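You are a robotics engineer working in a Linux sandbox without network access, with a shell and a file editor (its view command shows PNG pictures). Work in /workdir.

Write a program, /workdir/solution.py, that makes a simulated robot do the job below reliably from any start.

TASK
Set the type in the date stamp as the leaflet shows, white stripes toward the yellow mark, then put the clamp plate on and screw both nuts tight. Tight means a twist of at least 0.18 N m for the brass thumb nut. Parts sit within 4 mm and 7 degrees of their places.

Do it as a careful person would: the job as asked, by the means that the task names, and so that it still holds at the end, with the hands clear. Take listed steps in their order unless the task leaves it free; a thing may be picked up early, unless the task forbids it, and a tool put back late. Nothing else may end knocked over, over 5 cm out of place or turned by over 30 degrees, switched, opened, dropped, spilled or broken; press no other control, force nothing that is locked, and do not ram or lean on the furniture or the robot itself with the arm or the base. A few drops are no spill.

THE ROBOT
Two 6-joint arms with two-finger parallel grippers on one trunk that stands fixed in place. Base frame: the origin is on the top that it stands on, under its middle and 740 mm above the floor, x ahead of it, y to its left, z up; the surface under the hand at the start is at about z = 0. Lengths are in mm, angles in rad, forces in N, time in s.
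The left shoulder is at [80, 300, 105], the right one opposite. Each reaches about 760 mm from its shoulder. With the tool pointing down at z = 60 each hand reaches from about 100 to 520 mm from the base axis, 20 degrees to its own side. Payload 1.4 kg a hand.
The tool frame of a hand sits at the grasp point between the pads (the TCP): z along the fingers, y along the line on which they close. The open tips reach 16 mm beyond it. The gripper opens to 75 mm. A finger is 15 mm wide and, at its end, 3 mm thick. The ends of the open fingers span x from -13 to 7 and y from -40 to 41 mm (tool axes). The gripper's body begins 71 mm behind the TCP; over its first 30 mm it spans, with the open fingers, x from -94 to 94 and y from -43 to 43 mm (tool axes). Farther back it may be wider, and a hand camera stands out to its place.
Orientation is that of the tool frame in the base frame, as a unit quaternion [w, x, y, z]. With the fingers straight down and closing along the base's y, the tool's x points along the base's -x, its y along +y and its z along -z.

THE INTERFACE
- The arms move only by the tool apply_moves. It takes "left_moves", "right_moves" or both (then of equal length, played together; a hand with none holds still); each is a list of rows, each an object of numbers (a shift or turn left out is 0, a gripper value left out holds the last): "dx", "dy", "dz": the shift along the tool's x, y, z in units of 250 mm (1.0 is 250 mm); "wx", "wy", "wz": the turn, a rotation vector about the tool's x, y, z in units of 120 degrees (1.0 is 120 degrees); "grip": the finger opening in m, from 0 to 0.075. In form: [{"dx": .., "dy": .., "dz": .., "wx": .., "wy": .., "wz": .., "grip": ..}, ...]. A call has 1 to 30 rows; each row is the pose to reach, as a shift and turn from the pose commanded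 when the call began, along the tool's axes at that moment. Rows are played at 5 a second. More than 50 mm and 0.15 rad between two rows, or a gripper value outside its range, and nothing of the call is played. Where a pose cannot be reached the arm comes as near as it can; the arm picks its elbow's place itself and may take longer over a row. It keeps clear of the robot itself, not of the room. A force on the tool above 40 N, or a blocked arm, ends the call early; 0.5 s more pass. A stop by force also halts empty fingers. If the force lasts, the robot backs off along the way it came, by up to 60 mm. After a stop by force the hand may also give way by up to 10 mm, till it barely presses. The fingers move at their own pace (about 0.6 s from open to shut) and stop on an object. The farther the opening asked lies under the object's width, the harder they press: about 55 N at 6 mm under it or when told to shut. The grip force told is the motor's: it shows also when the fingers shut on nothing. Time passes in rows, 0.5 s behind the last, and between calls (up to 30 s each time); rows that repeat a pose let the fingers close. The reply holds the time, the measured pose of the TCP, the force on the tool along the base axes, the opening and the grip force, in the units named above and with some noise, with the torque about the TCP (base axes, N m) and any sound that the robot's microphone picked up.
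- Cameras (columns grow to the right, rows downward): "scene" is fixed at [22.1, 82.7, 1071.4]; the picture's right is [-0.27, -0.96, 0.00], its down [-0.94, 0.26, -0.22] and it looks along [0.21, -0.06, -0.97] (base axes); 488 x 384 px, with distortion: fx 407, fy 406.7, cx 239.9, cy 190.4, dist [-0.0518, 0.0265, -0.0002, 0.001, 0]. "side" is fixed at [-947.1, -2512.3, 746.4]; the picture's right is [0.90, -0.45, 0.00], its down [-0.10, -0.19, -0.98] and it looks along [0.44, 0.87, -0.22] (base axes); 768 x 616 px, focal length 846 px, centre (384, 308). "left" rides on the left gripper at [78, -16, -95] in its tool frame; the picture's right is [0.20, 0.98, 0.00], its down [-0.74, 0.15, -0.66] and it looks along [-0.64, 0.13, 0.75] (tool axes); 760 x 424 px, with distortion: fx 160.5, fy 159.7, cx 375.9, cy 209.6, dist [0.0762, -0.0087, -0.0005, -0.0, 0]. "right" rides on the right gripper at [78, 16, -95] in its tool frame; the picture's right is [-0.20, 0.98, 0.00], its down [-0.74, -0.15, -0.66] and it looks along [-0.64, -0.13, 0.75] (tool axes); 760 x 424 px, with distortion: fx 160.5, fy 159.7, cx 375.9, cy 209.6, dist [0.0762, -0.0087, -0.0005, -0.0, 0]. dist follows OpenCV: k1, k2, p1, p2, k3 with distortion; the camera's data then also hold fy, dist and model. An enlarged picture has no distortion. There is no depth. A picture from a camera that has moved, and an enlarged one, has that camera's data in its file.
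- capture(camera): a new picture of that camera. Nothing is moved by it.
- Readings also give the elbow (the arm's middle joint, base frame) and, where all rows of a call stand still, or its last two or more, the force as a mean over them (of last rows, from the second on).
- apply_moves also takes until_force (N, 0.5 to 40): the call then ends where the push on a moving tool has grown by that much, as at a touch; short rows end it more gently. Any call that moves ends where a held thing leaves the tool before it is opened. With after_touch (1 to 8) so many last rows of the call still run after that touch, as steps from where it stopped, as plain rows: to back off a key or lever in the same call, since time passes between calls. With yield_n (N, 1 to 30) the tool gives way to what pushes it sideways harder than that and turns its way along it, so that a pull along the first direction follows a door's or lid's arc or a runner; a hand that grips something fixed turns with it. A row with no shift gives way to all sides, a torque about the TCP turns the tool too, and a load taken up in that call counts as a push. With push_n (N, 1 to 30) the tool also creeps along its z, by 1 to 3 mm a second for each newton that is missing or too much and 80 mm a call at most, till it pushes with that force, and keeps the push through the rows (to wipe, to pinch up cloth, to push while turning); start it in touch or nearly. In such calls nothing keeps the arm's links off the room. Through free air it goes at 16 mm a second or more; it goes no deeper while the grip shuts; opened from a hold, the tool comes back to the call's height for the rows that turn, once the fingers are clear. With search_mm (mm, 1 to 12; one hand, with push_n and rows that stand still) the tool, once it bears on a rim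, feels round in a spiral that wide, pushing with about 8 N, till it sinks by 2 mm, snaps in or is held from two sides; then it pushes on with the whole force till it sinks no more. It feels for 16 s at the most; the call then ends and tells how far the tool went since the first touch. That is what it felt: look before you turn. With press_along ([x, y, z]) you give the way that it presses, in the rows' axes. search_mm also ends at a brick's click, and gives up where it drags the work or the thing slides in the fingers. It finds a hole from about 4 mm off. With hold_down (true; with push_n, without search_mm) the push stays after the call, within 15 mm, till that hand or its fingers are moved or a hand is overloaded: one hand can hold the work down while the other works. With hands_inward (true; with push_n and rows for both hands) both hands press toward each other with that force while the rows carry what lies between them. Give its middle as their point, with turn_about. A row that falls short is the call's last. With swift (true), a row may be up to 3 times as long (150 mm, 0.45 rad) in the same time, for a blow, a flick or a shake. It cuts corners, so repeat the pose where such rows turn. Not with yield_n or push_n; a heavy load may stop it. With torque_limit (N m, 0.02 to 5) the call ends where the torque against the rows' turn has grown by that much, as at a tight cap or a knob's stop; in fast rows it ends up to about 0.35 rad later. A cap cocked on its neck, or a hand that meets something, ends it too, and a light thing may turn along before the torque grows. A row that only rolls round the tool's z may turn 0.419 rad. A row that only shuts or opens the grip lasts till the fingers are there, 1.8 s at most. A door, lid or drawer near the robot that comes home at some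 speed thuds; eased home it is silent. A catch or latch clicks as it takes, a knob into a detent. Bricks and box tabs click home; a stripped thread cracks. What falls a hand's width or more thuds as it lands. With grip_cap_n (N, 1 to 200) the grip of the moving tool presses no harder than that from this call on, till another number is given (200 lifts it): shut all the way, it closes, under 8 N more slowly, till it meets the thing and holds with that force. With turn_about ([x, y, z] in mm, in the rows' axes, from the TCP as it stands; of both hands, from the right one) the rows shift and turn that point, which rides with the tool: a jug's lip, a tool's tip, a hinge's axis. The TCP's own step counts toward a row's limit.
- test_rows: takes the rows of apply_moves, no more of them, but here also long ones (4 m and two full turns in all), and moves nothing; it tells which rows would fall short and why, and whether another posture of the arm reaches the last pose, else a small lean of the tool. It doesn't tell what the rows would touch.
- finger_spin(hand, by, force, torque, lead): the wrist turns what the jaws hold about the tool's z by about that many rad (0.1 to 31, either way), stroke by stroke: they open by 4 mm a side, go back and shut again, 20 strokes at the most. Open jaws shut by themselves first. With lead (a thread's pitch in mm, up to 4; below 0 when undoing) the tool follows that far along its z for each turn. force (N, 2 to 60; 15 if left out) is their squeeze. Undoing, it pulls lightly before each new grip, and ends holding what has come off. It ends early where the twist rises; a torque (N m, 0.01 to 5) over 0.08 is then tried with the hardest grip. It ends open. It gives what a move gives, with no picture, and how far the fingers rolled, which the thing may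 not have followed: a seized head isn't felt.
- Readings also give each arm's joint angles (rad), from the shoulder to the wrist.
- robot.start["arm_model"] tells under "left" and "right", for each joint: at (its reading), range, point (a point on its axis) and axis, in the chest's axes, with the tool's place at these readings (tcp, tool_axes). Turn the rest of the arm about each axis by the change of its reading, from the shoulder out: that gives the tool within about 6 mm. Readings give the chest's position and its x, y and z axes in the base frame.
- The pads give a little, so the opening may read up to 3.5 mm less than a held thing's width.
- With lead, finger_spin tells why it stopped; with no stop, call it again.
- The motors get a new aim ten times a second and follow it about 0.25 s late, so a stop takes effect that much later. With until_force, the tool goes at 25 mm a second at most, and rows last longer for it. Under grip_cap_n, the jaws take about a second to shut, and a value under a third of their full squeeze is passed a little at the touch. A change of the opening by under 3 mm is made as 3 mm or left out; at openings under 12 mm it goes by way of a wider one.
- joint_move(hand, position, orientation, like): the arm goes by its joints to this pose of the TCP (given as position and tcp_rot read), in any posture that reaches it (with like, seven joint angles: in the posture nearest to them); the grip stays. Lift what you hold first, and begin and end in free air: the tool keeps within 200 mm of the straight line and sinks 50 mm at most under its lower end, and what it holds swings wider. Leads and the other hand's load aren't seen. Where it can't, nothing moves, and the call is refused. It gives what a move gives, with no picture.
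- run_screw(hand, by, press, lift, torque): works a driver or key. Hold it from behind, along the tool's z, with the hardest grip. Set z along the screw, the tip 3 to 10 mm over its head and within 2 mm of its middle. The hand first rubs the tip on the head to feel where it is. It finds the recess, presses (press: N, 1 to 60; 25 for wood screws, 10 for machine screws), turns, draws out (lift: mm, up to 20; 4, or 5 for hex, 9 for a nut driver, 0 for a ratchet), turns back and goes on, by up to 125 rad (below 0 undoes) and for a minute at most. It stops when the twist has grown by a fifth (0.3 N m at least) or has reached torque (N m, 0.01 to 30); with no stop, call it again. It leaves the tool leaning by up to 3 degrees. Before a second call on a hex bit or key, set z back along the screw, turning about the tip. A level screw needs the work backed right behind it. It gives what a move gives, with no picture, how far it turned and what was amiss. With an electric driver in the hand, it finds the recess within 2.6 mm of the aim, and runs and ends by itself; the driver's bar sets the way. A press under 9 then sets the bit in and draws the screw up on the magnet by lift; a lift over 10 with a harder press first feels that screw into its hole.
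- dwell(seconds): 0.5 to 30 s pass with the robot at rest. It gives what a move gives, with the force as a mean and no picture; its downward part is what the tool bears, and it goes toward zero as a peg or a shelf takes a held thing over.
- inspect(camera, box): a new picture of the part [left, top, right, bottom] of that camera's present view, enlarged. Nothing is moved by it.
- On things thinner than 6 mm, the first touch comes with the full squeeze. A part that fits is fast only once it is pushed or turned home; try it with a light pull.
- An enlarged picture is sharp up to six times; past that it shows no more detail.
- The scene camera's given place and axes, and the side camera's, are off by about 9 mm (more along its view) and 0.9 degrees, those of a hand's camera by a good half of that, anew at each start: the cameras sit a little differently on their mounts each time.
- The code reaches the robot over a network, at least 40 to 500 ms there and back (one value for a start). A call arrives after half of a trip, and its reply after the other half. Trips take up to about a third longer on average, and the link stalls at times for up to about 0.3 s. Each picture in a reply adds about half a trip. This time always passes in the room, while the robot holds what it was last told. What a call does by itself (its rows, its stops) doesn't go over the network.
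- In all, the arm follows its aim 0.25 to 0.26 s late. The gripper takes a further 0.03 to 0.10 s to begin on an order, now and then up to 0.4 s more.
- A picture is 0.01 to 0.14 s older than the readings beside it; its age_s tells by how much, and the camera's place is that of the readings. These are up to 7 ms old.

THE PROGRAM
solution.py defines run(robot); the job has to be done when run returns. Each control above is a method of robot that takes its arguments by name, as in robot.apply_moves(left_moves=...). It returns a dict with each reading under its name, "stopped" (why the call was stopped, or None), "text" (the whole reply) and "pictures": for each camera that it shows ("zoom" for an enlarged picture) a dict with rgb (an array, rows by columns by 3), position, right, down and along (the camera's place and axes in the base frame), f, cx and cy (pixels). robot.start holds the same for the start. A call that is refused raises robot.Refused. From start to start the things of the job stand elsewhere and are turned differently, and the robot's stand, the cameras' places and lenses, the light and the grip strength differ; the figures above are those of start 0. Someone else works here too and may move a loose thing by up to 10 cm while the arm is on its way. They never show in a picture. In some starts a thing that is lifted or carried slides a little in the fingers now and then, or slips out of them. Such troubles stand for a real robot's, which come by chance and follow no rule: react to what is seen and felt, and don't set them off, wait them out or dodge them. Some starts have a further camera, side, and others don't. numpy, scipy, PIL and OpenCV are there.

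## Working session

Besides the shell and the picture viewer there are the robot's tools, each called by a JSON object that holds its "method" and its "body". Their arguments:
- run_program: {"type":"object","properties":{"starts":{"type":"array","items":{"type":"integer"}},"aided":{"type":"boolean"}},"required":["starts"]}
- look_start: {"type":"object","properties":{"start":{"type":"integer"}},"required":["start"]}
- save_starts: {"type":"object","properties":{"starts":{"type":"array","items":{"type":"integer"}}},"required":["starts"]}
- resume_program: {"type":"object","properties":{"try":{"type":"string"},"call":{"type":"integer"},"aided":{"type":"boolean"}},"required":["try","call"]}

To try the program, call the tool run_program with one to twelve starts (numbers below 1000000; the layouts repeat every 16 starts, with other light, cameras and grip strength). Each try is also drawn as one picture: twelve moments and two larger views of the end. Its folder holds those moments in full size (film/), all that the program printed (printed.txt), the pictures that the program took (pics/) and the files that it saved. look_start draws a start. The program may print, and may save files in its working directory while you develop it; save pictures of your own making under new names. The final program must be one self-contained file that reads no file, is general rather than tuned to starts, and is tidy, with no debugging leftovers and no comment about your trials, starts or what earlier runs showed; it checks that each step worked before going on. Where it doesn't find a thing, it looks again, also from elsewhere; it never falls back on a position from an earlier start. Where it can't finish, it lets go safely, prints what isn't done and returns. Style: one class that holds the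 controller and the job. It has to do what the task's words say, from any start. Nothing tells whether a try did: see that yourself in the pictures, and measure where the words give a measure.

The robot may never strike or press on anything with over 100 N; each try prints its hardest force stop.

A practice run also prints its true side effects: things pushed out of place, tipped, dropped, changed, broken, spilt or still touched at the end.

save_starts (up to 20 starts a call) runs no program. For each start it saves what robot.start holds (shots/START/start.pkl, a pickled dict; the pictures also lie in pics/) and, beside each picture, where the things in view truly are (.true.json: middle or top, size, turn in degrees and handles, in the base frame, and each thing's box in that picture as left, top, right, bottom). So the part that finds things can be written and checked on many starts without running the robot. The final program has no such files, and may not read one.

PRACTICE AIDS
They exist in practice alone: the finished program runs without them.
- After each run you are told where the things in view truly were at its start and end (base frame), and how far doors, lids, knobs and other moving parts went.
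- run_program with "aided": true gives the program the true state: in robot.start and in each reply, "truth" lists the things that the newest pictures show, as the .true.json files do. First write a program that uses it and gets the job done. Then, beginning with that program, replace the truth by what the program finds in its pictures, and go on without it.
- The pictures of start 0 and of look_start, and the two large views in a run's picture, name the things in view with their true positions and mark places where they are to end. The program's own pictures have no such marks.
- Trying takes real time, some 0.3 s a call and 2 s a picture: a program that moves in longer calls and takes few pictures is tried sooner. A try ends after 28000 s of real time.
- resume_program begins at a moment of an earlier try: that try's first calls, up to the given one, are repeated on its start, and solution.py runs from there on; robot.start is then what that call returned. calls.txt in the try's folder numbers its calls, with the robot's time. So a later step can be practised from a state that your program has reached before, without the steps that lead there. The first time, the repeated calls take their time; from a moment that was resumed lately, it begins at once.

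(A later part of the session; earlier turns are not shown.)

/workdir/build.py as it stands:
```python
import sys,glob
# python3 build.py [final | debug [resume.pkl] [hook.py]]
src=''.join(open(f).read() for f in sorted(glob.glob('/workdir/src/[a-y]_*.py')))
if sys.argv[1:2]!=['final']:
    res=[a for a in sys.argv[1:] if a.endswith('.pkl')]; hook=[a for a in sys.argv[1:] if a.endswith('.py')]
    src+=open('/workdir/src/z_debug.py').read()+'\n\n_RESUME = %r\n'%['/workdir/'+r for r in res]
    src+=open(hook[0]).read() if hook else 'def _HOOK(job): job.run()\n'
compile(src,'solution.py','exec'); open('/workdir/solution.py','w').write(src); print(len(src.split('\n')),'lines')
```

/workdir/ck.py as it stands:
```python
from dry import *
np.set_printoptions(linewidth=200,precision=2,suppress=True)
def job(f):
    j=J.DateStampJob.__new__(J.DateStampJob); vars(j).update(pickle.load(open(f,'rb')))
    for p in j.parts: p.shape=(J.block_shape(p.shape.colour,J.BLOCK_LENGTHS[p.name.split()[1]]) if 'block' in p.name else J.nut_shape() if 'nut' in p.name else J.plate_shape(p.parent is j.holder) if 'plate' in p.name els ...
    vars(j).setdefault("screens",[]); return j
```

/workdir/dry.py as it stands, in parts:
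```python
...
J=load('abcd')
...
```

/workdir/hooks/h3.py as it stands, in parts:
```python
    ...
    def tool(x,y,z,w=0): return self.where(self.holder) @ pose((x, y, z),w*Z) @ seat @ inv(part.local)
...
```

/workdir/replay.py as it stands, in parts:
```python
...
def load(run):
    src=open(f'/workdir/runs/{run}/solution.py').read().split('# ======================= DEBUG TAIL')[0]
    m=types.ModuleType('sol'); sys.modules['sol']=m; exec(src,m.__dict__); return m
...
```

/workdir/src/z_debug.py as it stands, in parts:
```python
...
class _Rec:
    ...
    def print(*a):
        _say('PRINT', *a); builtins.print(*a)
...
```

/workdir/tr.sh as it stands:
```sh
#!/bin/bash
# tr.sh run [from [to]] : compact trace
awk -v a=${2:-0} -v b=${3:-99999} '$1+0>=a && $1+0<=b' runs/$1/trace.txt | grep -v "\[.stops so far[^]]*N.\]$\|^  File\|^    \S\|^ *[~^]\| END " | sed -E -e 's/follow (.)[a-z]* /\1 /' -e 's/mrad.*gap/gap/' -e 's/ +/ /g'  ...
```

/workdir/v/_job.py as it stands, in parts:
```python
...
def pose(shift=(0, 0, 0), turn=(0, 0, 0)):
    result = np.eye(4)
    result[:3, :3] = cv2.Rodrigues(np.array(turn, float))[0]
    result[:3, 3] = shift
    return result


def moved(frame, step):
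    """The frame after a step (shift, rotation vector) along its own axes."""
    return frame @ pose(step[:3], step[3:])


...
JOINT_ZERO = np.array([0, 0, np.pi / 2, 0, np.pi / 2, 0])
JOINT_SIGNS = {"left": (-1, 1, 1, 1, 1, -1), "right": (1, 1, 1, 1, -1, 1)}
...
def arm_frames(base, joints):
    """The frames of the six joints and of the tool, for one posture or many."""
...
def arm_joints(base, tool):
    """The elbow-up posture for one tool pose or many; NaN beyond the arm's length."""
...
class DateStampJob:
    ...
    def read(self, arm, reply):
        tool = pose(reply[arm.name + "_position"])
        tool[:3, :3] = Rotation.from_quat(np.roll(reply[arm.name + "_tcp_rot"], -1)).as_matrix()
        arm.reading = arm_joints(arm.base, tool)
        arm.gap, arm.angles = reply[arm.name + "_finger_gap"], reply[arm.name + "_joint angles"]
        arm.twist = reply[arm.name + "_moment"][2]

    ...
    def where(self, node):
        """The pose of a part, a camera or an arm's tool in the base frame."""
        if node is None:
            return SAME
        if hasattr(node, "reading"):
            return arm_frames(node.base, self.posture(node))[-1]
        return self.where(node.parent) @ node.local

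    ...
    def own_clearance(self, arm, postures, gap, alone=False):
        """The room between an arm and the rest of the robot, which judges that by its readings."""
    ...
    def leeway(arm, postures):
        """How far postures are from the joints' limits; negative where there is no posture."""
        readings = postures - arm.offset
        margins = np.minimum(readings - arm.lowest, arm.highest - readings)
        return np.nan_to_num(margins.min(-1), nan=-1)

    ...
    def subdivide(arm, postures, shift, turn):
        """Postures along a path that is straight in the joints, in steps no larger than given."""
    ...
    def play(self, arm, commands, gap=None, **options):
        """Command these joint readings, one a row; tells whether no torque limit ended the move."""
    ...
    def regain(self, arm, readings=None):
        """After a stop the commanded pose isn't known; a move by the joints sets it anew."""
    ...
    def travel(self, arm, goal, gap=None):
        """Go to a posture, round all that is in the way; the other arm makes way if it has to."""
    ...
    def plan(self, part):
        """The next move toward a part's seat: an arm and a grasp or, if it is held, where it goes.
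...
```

```bash
cd /workdir && cat > q1.py <<'EOF'
import pickle, sys, numpy as np
np.set_printoptions(precision=3, suppress=True, linewidth=200)
run,a,b=sys.argv[1],int(sys.argv[2]),int(sys.argv[3])
log,_=pickle.load(open(f'runs/{run}/log.pkl','rb'))
for i in range(a-1,b):
    n,k,r=log[i]
    if n=='inspect': continue
    rows=k.get('left_moves')
    print(i+1,n,len(rows) if rows else '', r['t'], r['left_position'], r['left_tcp_rot'], r['left_joint angles'], r['left_contact_force'], r['stopped'])
    if rows and len(rows)<5:
        for row in rows: print('      ',np.array([row[x] for x in ('dx','dy','dz')])*250, np.array([row[x] for x in ('wx','wy','wz')])*120)
EOF
python3 q1.py 069_start206 405 414; echo; python3 q1.py 068_start190 372 381; echo; python3 q1.py 069_start199 522 530; W=200 ./tr.sh 069_start206 407 416 | grep -v " fit " | cut -c1-200; python3 -c "
import pickle; s=pickle.load(open('/workdir/shots/0/start.pkl','rb')); print(s['arm_model']['left']['range'])"
```

```text
405 apply_moves 1 482.2 [330.5, 159.0, 53.9] [0.033, -0.38, 0.924, -0.034] [0.347, 0.138, 0.0, 1.962, 0.946, 1.564, 1.127] [-0.3, -0.1, 1.2] None
       [-0.  0. -0.] [0. 0. 0.]
406 apply_moves 4 483.7 [329.8, 159.7, 95.0] [0.035, -0.378, 0.924, -0.039] [0.342, 0.096, 0.0, 1.841, 1.1, 1.56, 1.121] [-0.6, 0.2, -2.3] None
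       [ -1.369  -4.568 -22.083] [ 1.743 -0.477  0.045]
       [ -1.455  -5.006 -32.133] [ 1.743 -0.477  0.045]
       [ -1.541  -5.442 -42.173] [ 1.743 -0.477  0.045]
       [ -1.626  -5.876 -52.204] [ 1.743 -0.477  0.045]
408 apply_moves 22 489.9 [619.4, 439.7, 80.8] [-0.013, 0.79, 0.591, 0.163] [-0.124, 1.031, 0.0, 0.553, 1.283, 1.754, -2.007] [-14.4, -1.7, -4.5] None
409 apply_moves 1 491.0 [632.5, 441.9, 82.1] [-0.002, 0.786, 0.591, 0.183] [-0.124, 1.059, 0.0, 0.508, 1.25, 1.754, -2.007] [-12.9, -1.8, -5.6] None
       [ 0. -0.  0.] [ 0.  0. -0.]
410 apply_moves 2 492.2 [640.8, 444.1, 77.3] [0.003, 0.786, 0.586, 0.195] [-0.127, 1.072, 0.0, 0.518, 1.204, 1.754, -2.019] [12.4, 1.2, 1.9] stopped in row 2 (left hand): the force on the tool passed its limit at 40 N (the readings are from after the stop); the commanded pose is now the measured one
       [ 16.923  14.908 -20.454] [-4.415  2.476 -0.824]
       [ 19.678  16.557 -30.223] [-5.338  2.915 -1.013]
411 apply_moves 1 493.3 [634.7, 442.9, 75.2] [-0.004, 0.789, 0.586, 0.182] [-0.126, 1.07, 0.0, 0.515, 1.236, 1.756, -2.021] [10.6, 1.1, 1.1] None
       [0. 0. 0.] [ 0. -0.  0.]
412 apply_moves 3 494.9 [631.8, 445.3, 99.2] [0.001, 0.787, 0.585, 0.195] [-0.131, 1.026, 0.0, 0.515, 1.251, 1.756, -2.026] [-1.3, -1.3, -5.7] None
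       [  8.61   -1.18  -21.365] [-0.448  0.537  0.067]
       [ 11.392   0.972 -29.816] [-1.261  0.936 -0.101]
       [ 14.121   2.995 -38.316] [-2.073  1.336 -0.27 ]
413 joint_move  495.9 [635.0, 444.4, 102.5] [0.005, 0.786, 0.584, 0.201] [-0.129, 1.037, 0.0, 0.487, 1.255, 1.756, -2.026] [2.3, -0.8, 1.6] None
414 apply_moves 22 503.5 [556.4, 435.4, 56.5] [0.117, -0.397, 0.907, -0.077] [-0.351, 1.033, 0.0, 0.56, 1.302, 1.431, 0.49] [12.7, 4.2, 1.8] None

372 apply_moves 4 503.9 [329.0, 161.9, 90.2] [0.026, -0.38, 0.924, -0.028] [0.339, 0.119, 0.0, 1.836, 1.112, 1.564, 1.117] [0.3, 0.2, -3.6] None
       [ -2.152  -1.912 -20.549] [ 0.778 -0.64  -0.124]
       [ -2.169  -2.313 -30.615] [ 0.778 -0.64  -0.124]
       [ -2.184  -2.711 -40.671] [ 0.778 -0.64  -0.124]
       [ -2.199  -3.107 -50.715] [ 0.778 -0.64  -0.124]
374 apply_moves 22 510.6 [613.7, 440.5, 71.4] [-0.023, 0.792, 0.592, 0.148] [-0.126, 1.037, 0.0, 0.569, 1.295, 1.756, -2.007] [-2.9, -0.4, -2.0] None
376 apply_moves 1 513.5 [619.0, 440.5, 75.0] [-0.016, 0.79, 0.592, 0.159] [-0.126, 1.037, 0.0, 0.562, 1.276, 1.754, -2.007] [-7.6, -1.0, -1.2] None
       [ 0.  0. -0.] [0. 0. 0.]
377 apply_moves 1 514.7 [619.0, 440.6, 75.0] [-0.016, 0.79, 0.592, 0.159] [-0.126, 1.037, 0.0, 0.562, 1.276, 1.754, -2.007] [-7.7, -0.2, -1.1] None
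       [ 0. -0. -0.] [0. 0. 0.]
378 apply_moves 4 516.4 [594.7, 443.3, 107.5] [-0.01, 0.787, 0.591, 0.175] [-0.136, 0.82, 0.0, 0.845, 1.175, 1.756, -2.019] [12.6, 1.2, 3.2] None
       [  9.019   2.46  -20.222] [-1.591  1.259 -0.214]
       [ 11.472   3.978 -28.754] [-2.421  1.65  -0.388]
       [ 13.872   5.365 -37.325] [-3.251  2.04  -0.561]
       [ 16.218   6.621 -45.93 ] [-4.081  2.43  -0.735]
379 joint_move  517.4 [597.1, 442.8, 111.2] [-0.007, 0.786, 0.591, 0.181] [-0.134, 0.817, 0.0, 0.841, 1.168, 1.756, -2.018] [4.9, 0.3, 1.4] None
380 apply_moves 19 524.6 [592.5, 447.4, 81.5] [0.265, -0.107, 0.958, 0.03] [-0.274, 0.84, 0.0, 0.855, 0.908, 1.546, -0.044] [-10.9, -4.1, -2.6] None

522 apply_moves  659.8 [271.6, 295.8, 178.1] [0.17, -0.039, 0.985, -0.01] [-0.002, -0.353, 0.0, 1.897, 1.253, 1.564, 0.079] [1.1, 0.7, 0.4] None
523 apply_moves 15 663.4 [700.8, 26.8, 38.3] [0.259, -0.505, 0.698, -0.437] [0.321, 1.051, 0.0, 1.103, -0.075, 1.496, 1.62] [-7.8, 3.4, 1.9] None
525 apply_moves 4 665.2 [726.4, 17.3, 30.0] [0.262, -0.505, 0.696, -0.438] [0.325, 1.21, 0.0, 0.829, 0.033, 1.501, 1.621] [-13.6, 5.3, 1.0] None
       [-1.128  0.093  8.221] [-0.844  0.154 -0.085]
       [-1.091  0.457 14.608] [-0.782  0.144 -0.024]
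       [-3.614  0.693 21.658] [-0.672 -0.747  0.042]
       [-3.577  1.057 28.04 ] [-0.609 -0.757  0.102]
526 apply_moves 4 666.6 [734.5, 12.9, 25.2] [0.263, -0.505, 0.695, -0.439] [0.326, 1.285, 0.0, 0.698, 0.086, 1.503, 1.623] [-5.7, 3.3, 0.5] None
       [-0.847 -5.469  4.491] [ 0.193 -0.089 -0.134]
       [-0.592 -3.647  6.976] [ 0.129 -0.059 -0.089]
       [-0.338 -1.825  9.461] [ 0.064 -0.03  -0.044]
       [-0.083 -0.002 11.946] [-0. -0.  0.]
527 apply_moves 22 671.6 [694.4, -85.0, 26.4] [0.261, -0.503, 0.696, -0.441] [0.506, 1.311, 0.0, 0.641, 0.115, 1.655, 1.707] [-9.2, 6.3, 0.6] None
528 apply_moves 5 673.3 [698.6, -87.1, 101.6] [0.267, -0.498, 0.688, -0.455] [0.506, 1.319, 0.0, 0.358, 0.354, 1.655, 1.707] [-2.9, 1.5, 0.2] None
529 joint_move  674.1 [699.9, -85.6, 103.0] [0.268, -0.498, 0.687, -0.456] [0.503, 1.325, 0.0, 0.346, 0.361, 1.653, 1.707] [3.9, -2.2, -0.1] None
 407 p145 483.7 holder left True [ 314.5 176.1 -0. -0.2 0.3 -132.7]
 407 p145 483.7 miss clamp plate [-0.15 -0.23 0.11 0. -0.03 -0.13]
 407 p145 483.7 INSTALL nut 1 call 407 offsets [array([ 2.1, 0.2, 1. , 4.3, 0.3, -0.2]), array([ 2.4, 0.3, -0.6, -0.4, -0.8, -3.1])]
 407 p145 483.7 > shift_holder
 407 p145 483.7 plan nut 1 ('left', array([ -0.6, -2.4, 18.7, -136.5, -104.8, -14.4]), 26)
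 407 p145 483.7 > pick nut 1
 408 p145 489.9 PRINT Trouble: the left arm stopped short.
 408 p145 489.9 > recover left
 409 p145 491.0 grip left 48.2 48.2
 410 p145 492.2 REPLY apply_moves ['stopped in row 2 (left hand): the force on the tool passed its limit at 40 N (the readings are from after the stop); the commanded pose is now the measured one']
 410 p145 492.2 PRINT Trouble: the left arm stopped short.
 410 p145 492.2 > recover left
 411 p145 493.3 grip left 54.2 54.2
 412 p145 494.9 l [608.3 463.6 85.8] err [-3.9 2.1 -3.1] gap 54.2 F [-1.3, -1.3, -5.7] M 0.07
 413 p145 495.9 > recover right
 413 p145 495.9 plan nut 1 ('left', array([ -2.6, 2.6, 18.4, 158.3, -65.6, 25.1]), 26)
 413 p145 495.9 > pick nut 1
 415 p145 506.6 l [563.9 474.3 56.9] err [-3.7 -2.1 -1.6] gap 42.2 F [-8.6, -5.4, -3.3] M -0.08
 416 p146 506.6 identify brass [581. 468. 12.] nut 1 [579.5 464.9 -0.1 0. -0. -0. ] 0
 416 p146 506.6 look left nut 1 True [579.5 464.9 -0.1 0. -0. -0. ] facing 0
[[-2.58309, 3.01942], [-1.53589, 2.05949], [0.0, 0.0], [0.03491, 3.05433], [-1.53589, 1.53589], [0.03491, 3.10669], [-2.05949, 2.05949]]
```

```bash
cd /workdir && ls shots/14/pics runs/069_start206/film | head -30; python3 - <<'EOF'
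import cv2,glob
a=cv2.imread(glob.glob('/workdir/shots/14/pics/*scene.png')[0]); a=cv2.resize(a,None,fx=2,fy=2,interpolation=cv2.INTER_CUBIC); cv2.imwrite('/workdir/v/m.png',a)
EOF
cat > q2.py <<'EOF'
from ck import *
from numpy.linalg import inv, norm
j=job('runs/069_start206/ck_407.pkl')
nut=j.nuts[0]; p=j.plan(nut); arm=p.arm
print(np.c_[arm.lowest,arm.highest].T, arm.offset)
for back in (42,0):
    q=J.arm_joints(arm.base,j.where(nut)@p.tool@J.pose(-back*J.Z)); r=q-arm.offset
    print(back,r, r*J.JOINT_SIGNS['left']+J.JOINT_ZERO, j.leeway(arm,q), j.own_clearance(arm,q,42), J.arm_frames(arm.base,r)[-1][:3,3])
EOF
python3 q2.py
```

```text
runs/069_start206/film:
00_0s.png
01_35s.png
02_71s.png
03_127s.png
04_180s.png
05_253s.png
06_352s.png
07_484s.png
08_629s.png
09_781s.png
10_917s.png
11_1025s.png

shots/14/pics:
000_left.json
000_left.png
000_left.true.json
000_right.json
000_right.png
000_right.true.json
000_scene.json
000_scene.png
000_scene.true.json
000_side.json
000_side.png
000_side.true.json
[[-3.02 -1.54 -1.08 -1.54 -1.54 -2.06]
 [ 2.58  2.06  1.48  1.54  1.54  2.06]] [ 0.04  0.    0.02  0.07  0.01 -0.  ]
42 [ 0.12  1.05 -1.03  1.37  0.19  2.  ] [-0.12  1.05  0.54  1.37  1.76 -2.  ] 0.04939655126545506 78.98973083496094 [601.89 435.75  69.94]
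0 [ 0.14  1.03 -0.84  1.19  0.18  2.02] [-0.14  1.03  0.73  1.19  1.76 -2.02] 0.042207209789269395 79.53759765625 [605.32 444.54  29.1 ]
```

View /workdir/v/m.png

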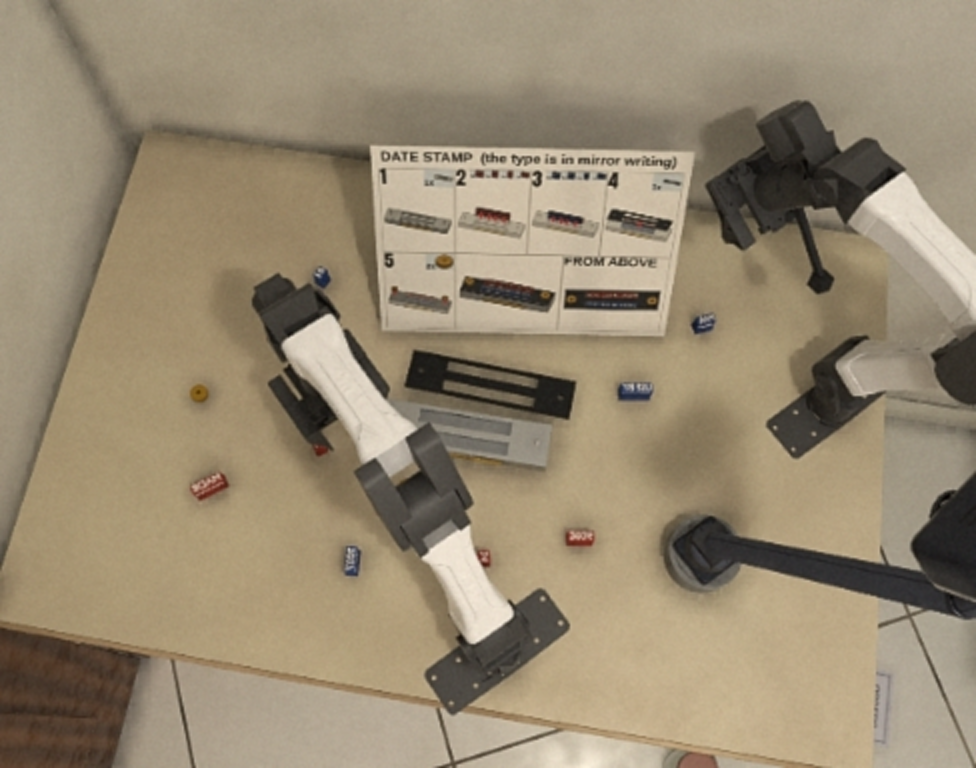

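```bash
cd /workdir && cat > q2.py <<'EOF'
from ck import *
from numpy.linalg import inv, norm
np.set_printoptions(precision=3)
for run,ck in (('069_start206',407),('068_start190',373)):
    j=job(f'runs/{run}/ck_{ck}.pkl'); arm=j.arms[0]
    log,_=pickle.load(open(f'runs/{run}/log.pkl','rb'))
    n,k,r=log[ck]; M0=J.arm_frames(arm.base,arm.command)[-1]
    for row in k['left_moves'][-7:]:
        M=J.moved(M0,np.array([row[a] for a in('dx','dy','dz','wx','wy','wz')])*np.repeat([250,np.radians(120)],3))
        print(M[:3,3].round(1), J.arm_joints(arm.base,M)*J.JOINT_SIGNS['left']+J.JOINT_ZERO)
    print(r['text'][:900])
EOF
python3 q2.py
```

```text
[537.4 363.7  91.6] [-0.002  0.79   0.887  1.304  1.707 -1.164]
[549.6 377.5  89.2] [-0.023  0.833  0.828  1.317  1.716 -1.307]
[561.3 391.   86.4] [-0.044  0.876  0.769  1.33   1.724 -1.449]
[572.4 404.1  83.3] [-0.066  0.919  0.709  1.342  1.733 -1.591]
[582.7 416.9  79.8] [-0.087  0.963  0.65   1.355  1.742 -1.733]
[592.2 429.1  75.8] [-0.108  1.006  0.591  1.367  1.751 -1.875]
[600.8 441.   71.4] [-0.129  1.049  0.532  1.38   1.76  -2.017]
t: 489.9
left_position: [619.4, 439.7, 80.8]
left_tcp_rot: [-0.013, 0.79, 0.591, 0.163]
left_contact_force: [-14.4, -1.7, -4.5]
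left_moment: [0.02, -0.55, 0.06]
left_finger_gap: 42.2
left_gripper_force: 0.0
left_joint angles: [-0.124, 1.031, 0.0, 0.553, 1.283, 1.754, -2.007]
left_elbow: [304.8, 330.9, 241.1]
right_position: [305.3, -272.4, 385.9]
right_tcp_rot: [0.464, -0.026, 0.884, 0.04]
right_contact_force: [-0.2, 0.2, 0.4]
right_moment: [0.01, -0.03, -0.04]
right_finger_gap: 26.0
right_gripper_force: 0.0
right_joint angles: [0.091, -0.358, 0.0, 1.215, 1.314, 1.552, 0.044]
right_elbow: [-12.0, -307.0, 351.8]
left joints allow a turn about the tool's z of: [0.0, 0.0]
chest position: [0.1, 0.0, 105.0]
chest axes: [[1.0, 0.0, 0.0], [0.0, 1.0, 0.0], [0.0, 0.0, 1.0]]
[533.9 365.2  87.7] [-0.005  0.79   0.902  1.305  1.71  -1.161]
[546.1 379.1  85.5] [-0.026  0.831  0.844  1.317  1.718 -1.304]
[557.8 392.6  83. ] [-0.047  0.873  0.786  1.329  1.727 -1.446]
[568.9 405.7  80.1] [-0.068  0.915  0.729  1.34   1.736 -1.588]
[579.3 418.5  76.9] [-0.09   0.957  0.671  1.352  1.745 -1.73 ]
[589.  430.8  73.3] [-0.111  0.999  0.613  1.363  1.753 -1.872]
[597.7 442.7  69.2] [-0.132  1.041  0.555  1.375  1.762 -2.014]
t: 510.6
left_position: [613.7, 440.5, 71.4]
left_tcp_rot: [-0.023, 0.792, 0.592, 0.148]
left_contact_force: [-2.9, -0.4, -2.0]
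left_moment: [0.01, -0.46, 0.02]
left_finger_gap: 41.4
left_gripper_force: 0.0
left_joint angles: [-0.126, 1.037, 0.0, 0.569, 1.295, 1.756, -2.007]
left_elbow: [305.1, 331.0, 239.0]
right_position: [309.4, -271.0, 381.5]
right_tcp_rot: [0.458, -0.026, 0.888, 0.037]
right_contact_force: [-0.1, 1.0, 0.7]
right_moment: [0.01, 0.0, -0.04]
right_finger_gap: 26.2
right_gripper_force: 0.1
right_joint angles: [0.103, -0.346, 0.0, 1.222, 1.311, 1.566, 0.047]
right_elbow: [-9.2, -307.0, 353.0]
left joints allow a turn about the tool's z of: [0.0, -0.175]
chest position: [-0.0, -0.0, 105.1]
chest axes: [[1.0, 0.0, 0.0], [0.0, 1.0, 0.0], [0.0, 0.0, 1.0]]
```

```bash
cd /workdir && cat > q3.py <<'EOF'
import pickle, glob, re, numpy as np
np.set_printoptions(precision=2, suppress=True, linewidth=200)
bad=[];al=[]
for d in sorted(glob.glob('runs/0[4-6]*_start*')):
    try: log,_=pickle.load(open(d+'/log.pkl','rb')); tr=open(d+'/trace.txt').read()
    except Exception: continue
    if 'RESUMED' in tr[:200]: continue
    for m in re.finditer(r'^\s*(\d+) p\d+\s+[\d.]+\s+follow (\w+) .*?mrad \[([^\]]*)\]',tr,re.M):
        i=int(m.group(1)); e=np.array(m.group(3).split(),float); r=log[i-1][2]; q=r.get(m.group(2)+'_joint angles')
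        if q is None: continue
        al.append(np.r_[q,e])
        if abs(e[:5]).max()>45: bad.append((d[5:],i,m.group(2)[0],np.array(q),e))
al=np.array(al); print(len(al),len(bad))
for b in bad[:25]: print(*b)
k=(al[:,3]<0.65)&(al[:,4]>1.2); print(k.sum()); print(al[k][:25][:,[1,3,4,5,6,8,9,10]])
k=(abs(al[:,6])>1.95)&(al[:,4]>1.25); print(k.sum(), np.percentile(abs(al[k,10]),[50,90,99,100]))
EOF
python3 q3.py
```

```text
25027 238
040_start112 495 r [ 1.4  -0.34  0.    2.38  1.14  1.56 -1.7 ] [  141.  -207.   148.    61.    -5. -1295.]
040_start112 610 r [0.56 0.45 0.   1.54 1.18 1.56 0.24] [   94.   115.  -169.    46.    -1. -1015.]
040_start113 460 l [ 1.41  0.52  0.    1.42  1.25  1.53 -0.22] [   92.   118.  -179.    70.     3. -1032.]
040_start113 571 r [0.64 0.45 0.   1.54 1.17 1.54 0.65] [  49.   82. -115.   34.    4. -594.]
040_start114 440 l [ 0.9   0.19  0.    1.87  1.04  1.55 -0.12] [  134.   110.  -130.    19.    -5. -1068.]
040_start114 548 l [ 0.22  0.43  0.    1.57  1.11  1.57 -0.15] [  107.   118.  -164.    52.     1. -1070.]
040_start115 523 l [ 0.18 -0.04  0.    2.13  1.01  1.58  0.78] [  80.  -35.   34.    7.   -5. -431.]
040_start115 638 l [ 0.89  0.56  0.    1.36  1.17  1.58 -0.21] [  90.  114. -175.   57.   -3. -992.]
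040_start116 435 l [ 0.81  0.04  0.    2.05  1.04  1.54 -0.09] [  154.   117.  -120.    -7.     0. -1071.]
040_start116 545 l [ 0.13  0.39  0.    1.63  1.13  1.55 -0.2 ] [   99.   120.  -166.    45.     1. -1055.]
040_start117 450 l [ 0.66 -0.31  0.    2.35  1.1   1.56  1.77] [  140.  -214.   166.    55.     0. -1374.]
040_start117 568 l [ 1.51  0.44  0.    1.54  1.16  1.55 -0.72] [  32.   63.  -98.   33.   -4. -469.]
040_start120 477 l [0.38 0.04 0.   2.2  0.96 1.64 0.44] [11. -8.  8. 53. 51.  7.]
040_start120 584 l [0.15 0.27 0.   1.78 1.08 1.59 0.84] [  59.  -47.   57.  -16.   -5. -462.]
040_start120 849 l [ 0.39 -0.25  0.    2.37  1.22  1.47  0.58] [ 242.  -75.   54.    0.  -75. -368.]
040_start121 246 l [-0.16 -0.21  0.    2.7  -0.3   1.04 -0.44] [  5. -34.  -7.  55.  34. -15.]
040_start121 332 l [0.57 0.01 0.   2.22 0.91 1.67 0.38] [11. -5. 11. 55. 40.  3.]
040_start121 433 l [0.34 0.23 0.   1.83 1.02 1.62 0.8 ] [  58.  -39.   50.   -6.   -4. -445.]
040_start121 787 l [ 0.71 -0.25  0.    2.36  1.17  1.53  0.42] [  71.  -18.   13.    6.  -17. -118.]
040_start122 402 l [-0.01  0.21  0.    1.87  1.08  1.54 -0.08] [  136.   113.  -136.    20.    -8. -1114.]
040_start122 512 l [ 0.68 -0.09  0.    2.18  1.06  1.54  0.81] [  88.  -46.   39.    5.    2. -481.]
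040_start124 425 r [ 0.89 -0.1   0.    2.17  1.01  1.57 -0.66] [  65.  -29.   23.    5.   -4. -329.]
040_start124 588 l [ 1.67  0.64  0.    1.22  1.25  1.39 -1.12] [  -6.  -31.   50. -175.    9. -795.]
040_start127 418 l [-0.58 -0.04  0.    2.15  1.09  1.55  0.81] [  75.  -37.   35.   15.   -7. -446.]
040_start127 538 l [ 0.34  0.31  0.    1.74  1.12  1.56 -0.08] [  120.   110.  -147.    31.    -2. -1094.]
120
[[  0.89   0.63   1.45   1.65   0.48  -2.    -6.     4.  ]
 [  0.96   0.64   1.24   1.29  -0.72 -13.    18.    -8.  ]
 [  0.98   0.52   1.25   1.3   -0.7   -2.   -18.    11.  ]
 [  0.95   0.61   1.37   1.58   0.17 -17.    17.    -8.  ]
 [  0.98   0.59   1.38   1.58   0.17   7.    -3.    -5.  ]
 [  0.96   0.56   1.49   1.72   0.91  13.    -9.     2.  ]
 [  0.97   0.58   1.46   1.71   0.89   4.    -6.     4.  ]
 [  0.95   0.55   1.52   1.72   0.9   -0.   -10.     6.  ]
 [  0.97   0.65   1.37   1.94   1.04  -0.    -9.     9.  ]
 [  0.98   0.61   1.4    1.94   1.04   5.    12.    -9.  ]
 [  0.93   0.55   1.44   1.93   1.03   6.   -17.     9.  ]
 [  0.97   0.62   1.39   1.94   1.03  -4.   -10.    10.  ]
 [  0.97   0.63   1.38   1.93   1.03  -7.    -1.     4.  ]
 [  0.97   0.62   1.38   1.94   1.03  -5.    -5.     7.  ]
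 [  0.97   0.62   1.38   1.93   1.03   1.   -14.    12.  ]
 [  0.98   0.62   1.39   1.93   1.04   6.   -18.    15.  ]
 [  0.97   0.65   1.36   1.93   1.03  -9.     7.    -3.  ]
 [  0.97   0.65   1.36   1.93   1.03  -8.    10.    -6.  ]
 [  0.98   0.63   1.38   1.93   1.03  -1.    -5.     5.  ]
 [  0.97   0.65   1.36   1.93   1.03  -5.     4.    -0.  ]
 [  0.98   0.64   1.37   1.92   1.03  -0.    -5.     6.  ]
 [  0.98   0.63   1.37   1.93   1.03   3.   -10.    11.  ]
 [  0.98   0.63   1.38   1.93   1.03   7.   -22.    20.  ]
 [  0.96   0.51   1.46   1.92   0.97  16.   -37.    28.  ]
 [  0.97   0.62   1.23   1.3   -0.72   6.    -7.    -2.  ]]
68 [ 3.   12.3  62.99 65.  ]
```

```bash
cd /workdir && cat >> q3.py <<'EOF'
print('----')
print(al[:,:7].min(0), al[:,:7].max(0))
for lo,hi in ((1.9,1.95),(1.95,1.98),(1.98,2.0),(2.0,2.01),(2.01,2.02),(2.02,2.03),(2.03,2.1)):
    k=(abs(al[:,6])>lo)&(abs(al[:,6])<=hi)&(abs(al[:,12])<100); print(lo,k.sum(), k.any() and np.percentile(abs(al[k,7:12]).max(1),[50,90,100]))
k=(abs(al[:,6])>1.99)&(abs(al[:,7:12]).max(1)>30); print(al[k][:12])
for lo,hi in ((1.44,1.48),(1.48,1.5),(1.5,1.52),(1.52,1.6)):
    k=(al[:,4]>lo)&(al[:,4]<=hi)&(abs(al[:,12])<100); print('pitch',lo,k.sum(), k.any() and np.percentile(abs(al[k,7:12]).max(1),[50,90,100]))
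EOF
python3 q3.py | sed -n '/----/,$p'
```

```text
----
[-1.02 -0.71  0.    0.48 -0.3   0.62 -2.03] [2.31 1.35 0.   2.71 1.53 2.56 2.02]
1.9 1747 [ 6. 11. 69.]
1.95 882 [ 6. 10. 62.]
1.98 201 [ 6. 11. 32.]
2.0 21 [ 7. 16. 65.]
2.01 13 [ 7.  19.4 24. ]
2.02 2 [13.5 14.7 15. ]
2.03 0 False
[[  1.27   0.28   0.     1.59   1.3    1.52   2.    -2.    26.   -32.    10.    -3.    -8.  ]
 [  0.35   0.87   0.     0.83   1.46   1.59  -2.    -0.    12.   -31.     8.    -2.    -1.  ]
 [ -0.13   1.04   0.     0.57   1.29   1.76  -2.01  -2.     3.    -5.   -65.     1.    -1.  ]]
pitch 1.44 186 [ 8.5 17.5 38. ]
pitch 1.48 14 [ 9.  12.7 19. ]
pitch 1.5 16 [ 9.5 23.  36. ]
pitch 1.52 7 [ 8.  20.4 27. ]
```

```bash
cd /workdir && cat > hooks/h52.py <<'EOF'
def _HOOK(job):
    arm = job.arms[0]
    def q(roll, pitch=1.375, elbow=0.54): return (np.array([-0.129, 1.045, elbow, pitch, 1.76, roll]) - JOINT_ZERO) * JOINT_SIGNS['left']
    job.travel(arm, q(-1.0) + arm.offset + arm.drift, 42)
    for roll in (-1.4, -1.7, -1.85, -1.95, -1.99, -2.017, -1.9, -1.0):
        try:
            job.play(arm, job.subdivide(arm, [arm.command, q(roll)], 47, 0.142)[1:])
        except RuntimeError as e:
            print(e); job.regain(arm)
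        r = job.robot.log[-1][2]
        print(roll, arm.angles, r['left_contact_force'], r['left_moment'], [l for l in r['text'].split('\n') if 'left joints' in l or 'reach' in l])
EOF
python3 build.py debug runs/069_start206/ck_407.pkl hooks/h52.py
```

```text
2363 lines
```

{"method": "resume_program", "body": {"try": "069_start206", "call": 407}}

```text
start 206: the program ran to its end; ended at 500 s after 11 calls; force stops 0; side effects: none; picture: runs/070_start206/film.png
truly, at the start (base frame, mm): type holder middle [329.0, 166.0, 24.0], turned -135.0 degrees; red word block middle [474.0, 499.0, 17.0], turned -97.0 degrees; red day block middle [169.0, 245.0, 17.0], turned -35.0 degrees; red month block middle [438.0, 341.0, 17.0], turned -10.0 degrees; red year block middle [115.0, 121.0, 17.0], turned 54.0 degrees; blue word block middle [239.0, -74.0, 17.0], turned -125.0 degrees; blue day block middle [655.0, 198.0, 17.0], turned 113.0 degrees; blue month block middle [264.0, -224.0, 17.0], turned -110.0 degrees; blue year block middle [270.0, 394.0, 17.0], turned -39.0 degrees; clamp plate middle [372.0, 88.0, 4.0], turned -137.0 degrees; brass thumb nut middle [604.0, 442.0, 7.0], turned -95.0 degrees; brass thumb nut middle [313.0, 274.0, 7.0], turned 135.0 degrees; date stamp leaflet middle [486.0, -55.0, 133.0], turned -127.0 degrees
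truly, at the end (base frame, mm): type holder middle [329.0, 166.0, 24.0], turned -135.0 degrees; red word block middle [310.0, 126.0, 37.0], turned -135.0 degrees; red day block middle [333.0, 150.0, 37.0], turned -135.0 degrees; red month block middle [350.0, 166.0, 37.0], turned -135.0 degrees; red year block middle [373.0, 189.0, 37.0], turned -135.0 degrees; blue word block middle [289.0, 148.0, 37.0], turned -135.0 degrees; blue day block middle [312.0, 171.0, 37.0], turned -135.0 degrees; blue month block middle [329.0, 188.0, 37.0], turned -135.0 degrees; blue year block middle [352.0, 210.0, 37.0], turned -135.0 degrees; clamp plate middle [329.0, 167.0, 34.0], turned -135.0 degrees; brass thumb nut middle [604.0, 442.0, 7.0], turned -95.0 degrees; brass thumb nut middle [313.0, 274.0, 7.0], turned 135.0 degrees; date stamp leaflet middle [486.0, -55.0, 133.0], turned -127.0 degrees
-1.4 [-0.126, 1.04, 0.0, 0.565, 1.295, 1.759, -1.389] [-12.2, -0.5, -3.9] [-0.08, -0.49, 0.07] ["left joints allow a turn about the tool's z of: [0.524, -0.175]"]
the left arm stopped short
-1.7 [-0.129, 1.061, 0.0, 0.541, 1.278, 1.758, -1.693] [10.7, 1.9, 2.2] [-0.01, 0.0, -0.01] []
-1.85 [-0.126, 1.045, 0.0, 0.559, 1.295, 1.758, -1.84] [2.3, 0.5, -1.4] [0.05, -0.36, 0.01] ["left joints allow a turn about the tool's z of: [0.175, -0.175]"]
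-1.95 [-0.131, 1.042, 0.0, 0.567, 1.299, 1.756, -1.946] [4.0, 0.3, -1.0] [0.07, -0.36, 0.08] ["left joints allow a turn about the tool's z of: [0.0, -0.175]"]
-1.99 [-0.127, 1.04, 0.0, 0.565, 1.295, 1.758, -1.977] [-11.9, -1.3, -4.5] [0.04, -0.44, 0.01] ["left joints allow a turn about the tool's z of: [0.0, -0.175]"]
-2.017 [-0.127, 1.052, 0.0, 0.539, 1.3, 1.758, -2.009] [7.6, 1.2, 0.8] [0.01, -0.39, 0.07] ["left joints allow a turn about the tool's z of: [0.0, -0.175]"]
the left arm stopped short
-1.9 [-0.129, 1.042, 0.0, 0.548, 1.274, 1.756, -1.909] [-8.4, -0.3, -2.6] [0.07, -0.12, 0.0] []
-1.0 [-0.129, 1.063, 0.0, 0.534, 1.292, 1.758, -1.009] [-1.2, 0.3, -0.7] [0.01, -0.45, -0.09] ["left joints allow a turn about the tool's z of: [1.047, -0.175]"]
sim 500 s, wall 13 s, 11 calls
```

```bash
cd /workdir && cat > q4.py <<'EOF'
import pickle, glob, re, numpy as np
np.set_printoptions(precision=2, suppress=True, linewidth=200)
for d in ['runs/069_start206','runs/068_start190','runs/061_start174']:
    log,_=pickle.load(open(d+'/log.pkl','rb'))
    q=np.array([r['left_joint angles']+[i] for i,(n,k,r) in enumerate(log) if 'left_joint angles' in r])
    print(d); print(q[np.argsort(-q[:,4])[:5]])
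al=[]
for d in sorted(glob.glob('runs/0[4-6]*_start*')):
    try: log,_=pickle.load(open(d+'/log.pkl','rb'))
    except Exception: continue
    for n,k,r in log:
        for h in ('left','right'):
            q=r.get(h+'_joint angles')
            if q and h+'_moves' in k and q[1]>0.95 and q[4]>1.27: al.append([h=='left',int(d.split('start')[1])%16,*q,*r[h+'_moment']])
al=np.array(al); print(len(al)); print(al[np.argsort(-al[:,3])[:25]])
EOF
python3 q4.py
```

```text
runs/069_start206
[[  0.37   0.44   0.     1.02   1.41   2.03   1.4  200.  ]
 [  1.1    0.36   0.     1.56   1.39   1.76  -0.65 452.  ]
 [  1.2   -0.4    0.     1.91   1.38   1.9    0.94  28.  ]
 [ -0.54   0.83   0.     0.83   1.38   1.57   0.9  171.  ]
 [  0.01   0.44   0.     1.35   1.36   1.56   0.01  15.  ]]
runs/068_start190
[[ -0.55   0.83   0.     0.84   1.38   1.57   0.89 160.  ]
 [  0.32   0.33   0.     1.53   1.38   1.95   1.99 392.  ]
 [ -0.54   0.81   0.     0.85   1.37   1.57   0.9  152.  ]
 [  0.01   0.44   0.     1.35   1.36   1.56   0.01  13.  ]
 [  0.31   0.33   0.     1.57   1.34   1.96   1.98 396.  ]]
runs/061_start174
[[ -0.54   0.87   0.     0.79   1.41   1.58   0.9  162.  ]
 [ -0.55   0.87   0.     0.77   1.4    1.56   0.89 160.  ]
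 [ -0.54   0.84   0.     0.81   1.4    1.57   0.9  172.  ]
 [  1.1    0.35   0.     1.55   1.39   1.77  -0.66 400.  ]
 [  0.01   0.44   0.     1.35   1.36   1.56   0.01  16.  ]]
298
[[ 0.   14.    1.09  1.12  0.    0.55  1.4   0.97  1.78 -0.07  0.06 -0.05]
 [ 0.   14.    1.09  1.11  0.    0.55  1.39  0.96  1.78  0.03 -0.03 -0.01]
 [ 0.   14.    1.08  1.11  0.    0.55  1.4   0.96  1.79 -0.06 -0.07  0.02]
 [ 0.   14.    1.1   1.1   0.    0.6   1.34  0.96  1.8  -0.05 -0.02  0.05]
 [ 0.   14.    1.1   1.1   0.    0.61  1.33  0.96  1.8   0.02  0.04 -0.02]
 [ 0.   14.    1.1   1.1   0.    0.64  1.31  0.96  1.8  -0.03 -0.03  0.02]
 [ 0.   14.    1.1   1.1   0.    0.61  1.33  0.96  1.8  -0.07  0.   -0.01]
 [ 0.   14.    1.11  1.09  0.    0.64  1.31  0.96  1.8   0.    0.05 -0.02]
 [ 1.    2.    0.12  1.09  0.    0.54  1.44  1.56  1.15  0.   -0.33 -0.04]
 [ 0.   14.    1.1   1.08  0.    0.66  1.31  0.96  1.79 -0.05 -0.01  0.02]
 [ 0.   14.    1.07  1.07  0.    0.64  1.35  0.96  1.78 -0.05 -0.08  0.05]
 [ 1.   14.   -0.46  1.07  0.    0.54  1.3   1.27  1.87  0.21 -0.31 -0.01]
 [ 0.    2.    0.69  1.06  0.    0.64  1.44  0.85 -0.08  0.05 -0.12 -0.03]
 [ 1.   14.   -0.46  1.06  0.    0.53  1.31  1.27  1.86  0.25 -0.27 -0.02]
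 [ 0.    2.    0.69  1.06  0.    0.61  1.43  0.85 -0.08  0.08 -0.26 -0.07]
 [ 1.   14.   -0.45  1.05  0.    0.62  1.27  1.27  1.88  0.01 -0.04 -0.02]
 [ 0.    2.    0.69  1.05  0.    0.55  1.41  0.85 -0.08  0.05 -0.08  0.  ]
 [ 0.    2.    0.69  1.05  0.    0.54  1.41  0.85 -0.08 -0.02 -0.03  0.02]
 [ 0.    2.    0.69  1.04  0.    0.55  1.42  0.85 -0.08  0.37 -0.48  0.01]
 [ 1.    2.    0.08  1.04  0.    0.61  1.45  1.57  0.06  0.   -0.1   0.03]
 [ 1.   14.   -0.47  1.04  0.    0.59  1.32  1.27  1.87  0.08 -0.07 -0.04]
 [ 1.   14.   -0.46  1.04  0.    0.59  1.32  1.27  1.87  0.08 -0.04  0.07]
 [ 0.    2.    0.73  1.04  0.    0.61  1.44  0.95 -0.03  0.02 -0.12  0.  ]
 [ 1.   14.   -0.46  1.04  0.    0.48  1.29  1.26  1.87  0.16 -0.26 -0.09]
 [ 0.    2.    0.73  1.04  0.    0.61  1.43  0.95 -0.03 -0.02 -0.09  0.02]]
```

```bash
cd /workdir && diff -rq src snap/src_069; python3 build.py final && awk 'length>100' solution.py | wc -l && wc -l solution.py && tail -30 solution.py && head -60 solution.py && grep -n "open(\|pickle\|import \|^class \|^def " solution.py
```

```text
2235 lines
0
2234 solution.py
    def withdraw(self, arm):
        """Put down what the hand still holds, and fold the arm away."""
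        for _ in range(4):
            try:
                self.recover(arm)
                if arm.held is not None:
                    self.lay_aside(arm)
                self.park(arm)
                return
            except RuntimeError as trouble:
                print(f"Trouble: {trouble}.")
        print(f"The {arm.name} arm isn't folded away.")

    def run(self):
        """Do the job in the leaflet's order; whatever happens, end with the hands clear."""
        try:
            self.survey()
            self.set_type()
            for part in (self.plate, *self.nuts):
                self.install(part)
        except (RuntimeError, LookupError, ValueError) as trouble:
            print(f"Giving up: {trouble}.")
        for arm in self.arms:
            self.withdraw(arm)
        undone = ", ".join(part.name for part in self.parts[1:] if not self.done(part))
        print(f"Not done: {undone}." if undone else "The type is set and both nuts are tight.")


def run(robot):
    DateStampJob(robot).run()
"""Set the type in the date stamp, put the clamp plate on and screw both nuts tight.

One Kalman filter holds the poses of the parts together with the errors of the cameras and of the
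joint readings; it is fed by fitting the parts' outlines to enlarged pictures.  A small planner
chooses hand and grasp, and sets a part down to take it anew where no single grasp will do.
Lengths are in mm, angles in rad, and poses are 4 x 4 matrices.
"""
import itertools
from types import SimpleNamespace as Record

import cv2
import numpy as np
from numpy.linalg import inv, norm
from scipy.spatial import ConvexHull
from scipy.spatial.transform import Rotation

X, Y, Z = np.eye(3)
SAME = np.eye(4)


# ---------------------------------------------------------------------------------- geometry

def pose(shift=(0, 0, 0), turn=(0, 0, 0)):
    result = np.eye(4)
    result[:3, :3] = cv2.Rodrigues(np.array(turn, float))[0]
    result[:3, 3] = shift
    return result


def moved(frame, step):
    """The frame after a step (shift, rotation vector) along its own axes."""
    return frame @ pose(step[:3], step[3:])


def between(first, second):
    """The step that takes one frame to another."""
    change = inv(first) @ second
    return np.r_[change[:3, 3], Rotation.from_matrix(change[:3, :3]).as_rotvec()]


def adjoint(local):
    """The matrix that turns a small step of a frame into that of a frame riding on it."""
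    result = np.kron(np.eye(2), local[:3, :3].T)
    result[:3, 3:] = local[:3, :3].T @ np.cross(local[:3, 3], np.eye(3))
    return result


def carry(frame, points):
    return np.asarray(points) @ np.swapaxes(frame[..., :3, :3], -1, -2) + frame[..., None, :3, 3]


def unit(vectors):
    return vectors / norm(vectors, axis=-1, keepdims=True)


def spins(count):
    return np.array([pose(turn=2 * np.pi * k / count * Z) for k in range(count)])


def box(xs, ys, zs):
8:import itertools
9:from types import SimpleNamespace as Record
11:import cv2
12:import numpy as np
13:from numpy.linalg import inv, norm
14:from scipy.spatial import ConvexHull
15:from scipy.spatial.transform import Rotation
23:def pose(shift=(0, 0, 0), turn=(0, 0, 0)):
30:def moved(frame, step):
35:def between(first, second):
41:def adjoint(local):
48:def carry(frame, points):
52:def unit(vectors):
56:def spins(count):
60:def box(xs, ys, zs):
64:def rectangle(xs, ys, z):
68:def ring(radius, height, count=24):
72:def apart(centres, radii, other_centres, other_radii):
78:def outside(obstacles, centres, radii):
86:def solid(points):
91:def entry(planes, eye, points, margin=0.0):
127:def arm_frames(base, joints):
139:def arm_joints(base, tool):
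160:def stretch(spheres, which):
165:def finger_points(sections, side, gap):
170:def hand_spheres(side, gap):
212:def tints(rgb, level):
220:def hull_edges(points, kind):
230:def flat_edges(corners, kind, up=1):
237:def make_shape(colour, bodies, edges, spacing, rounding=0.0):
255:def make_grasps(closing, width, point, pinch, leans, cost=0.0):
262:def resting(shape, turn):
268:def block_shape(colour, length):
287:def nut_shape():
304:def plate_shape(seated=False):
324:def holder_shape():
335:def stud_shape():
344:def fingertip_shape(gap):
350:def lattice(xs, ys, z, weights):
355:def slab_template(z, weights, bare):
363:def leaflet_template():
378:class DateStampJob:
2233:def run(robot):
```

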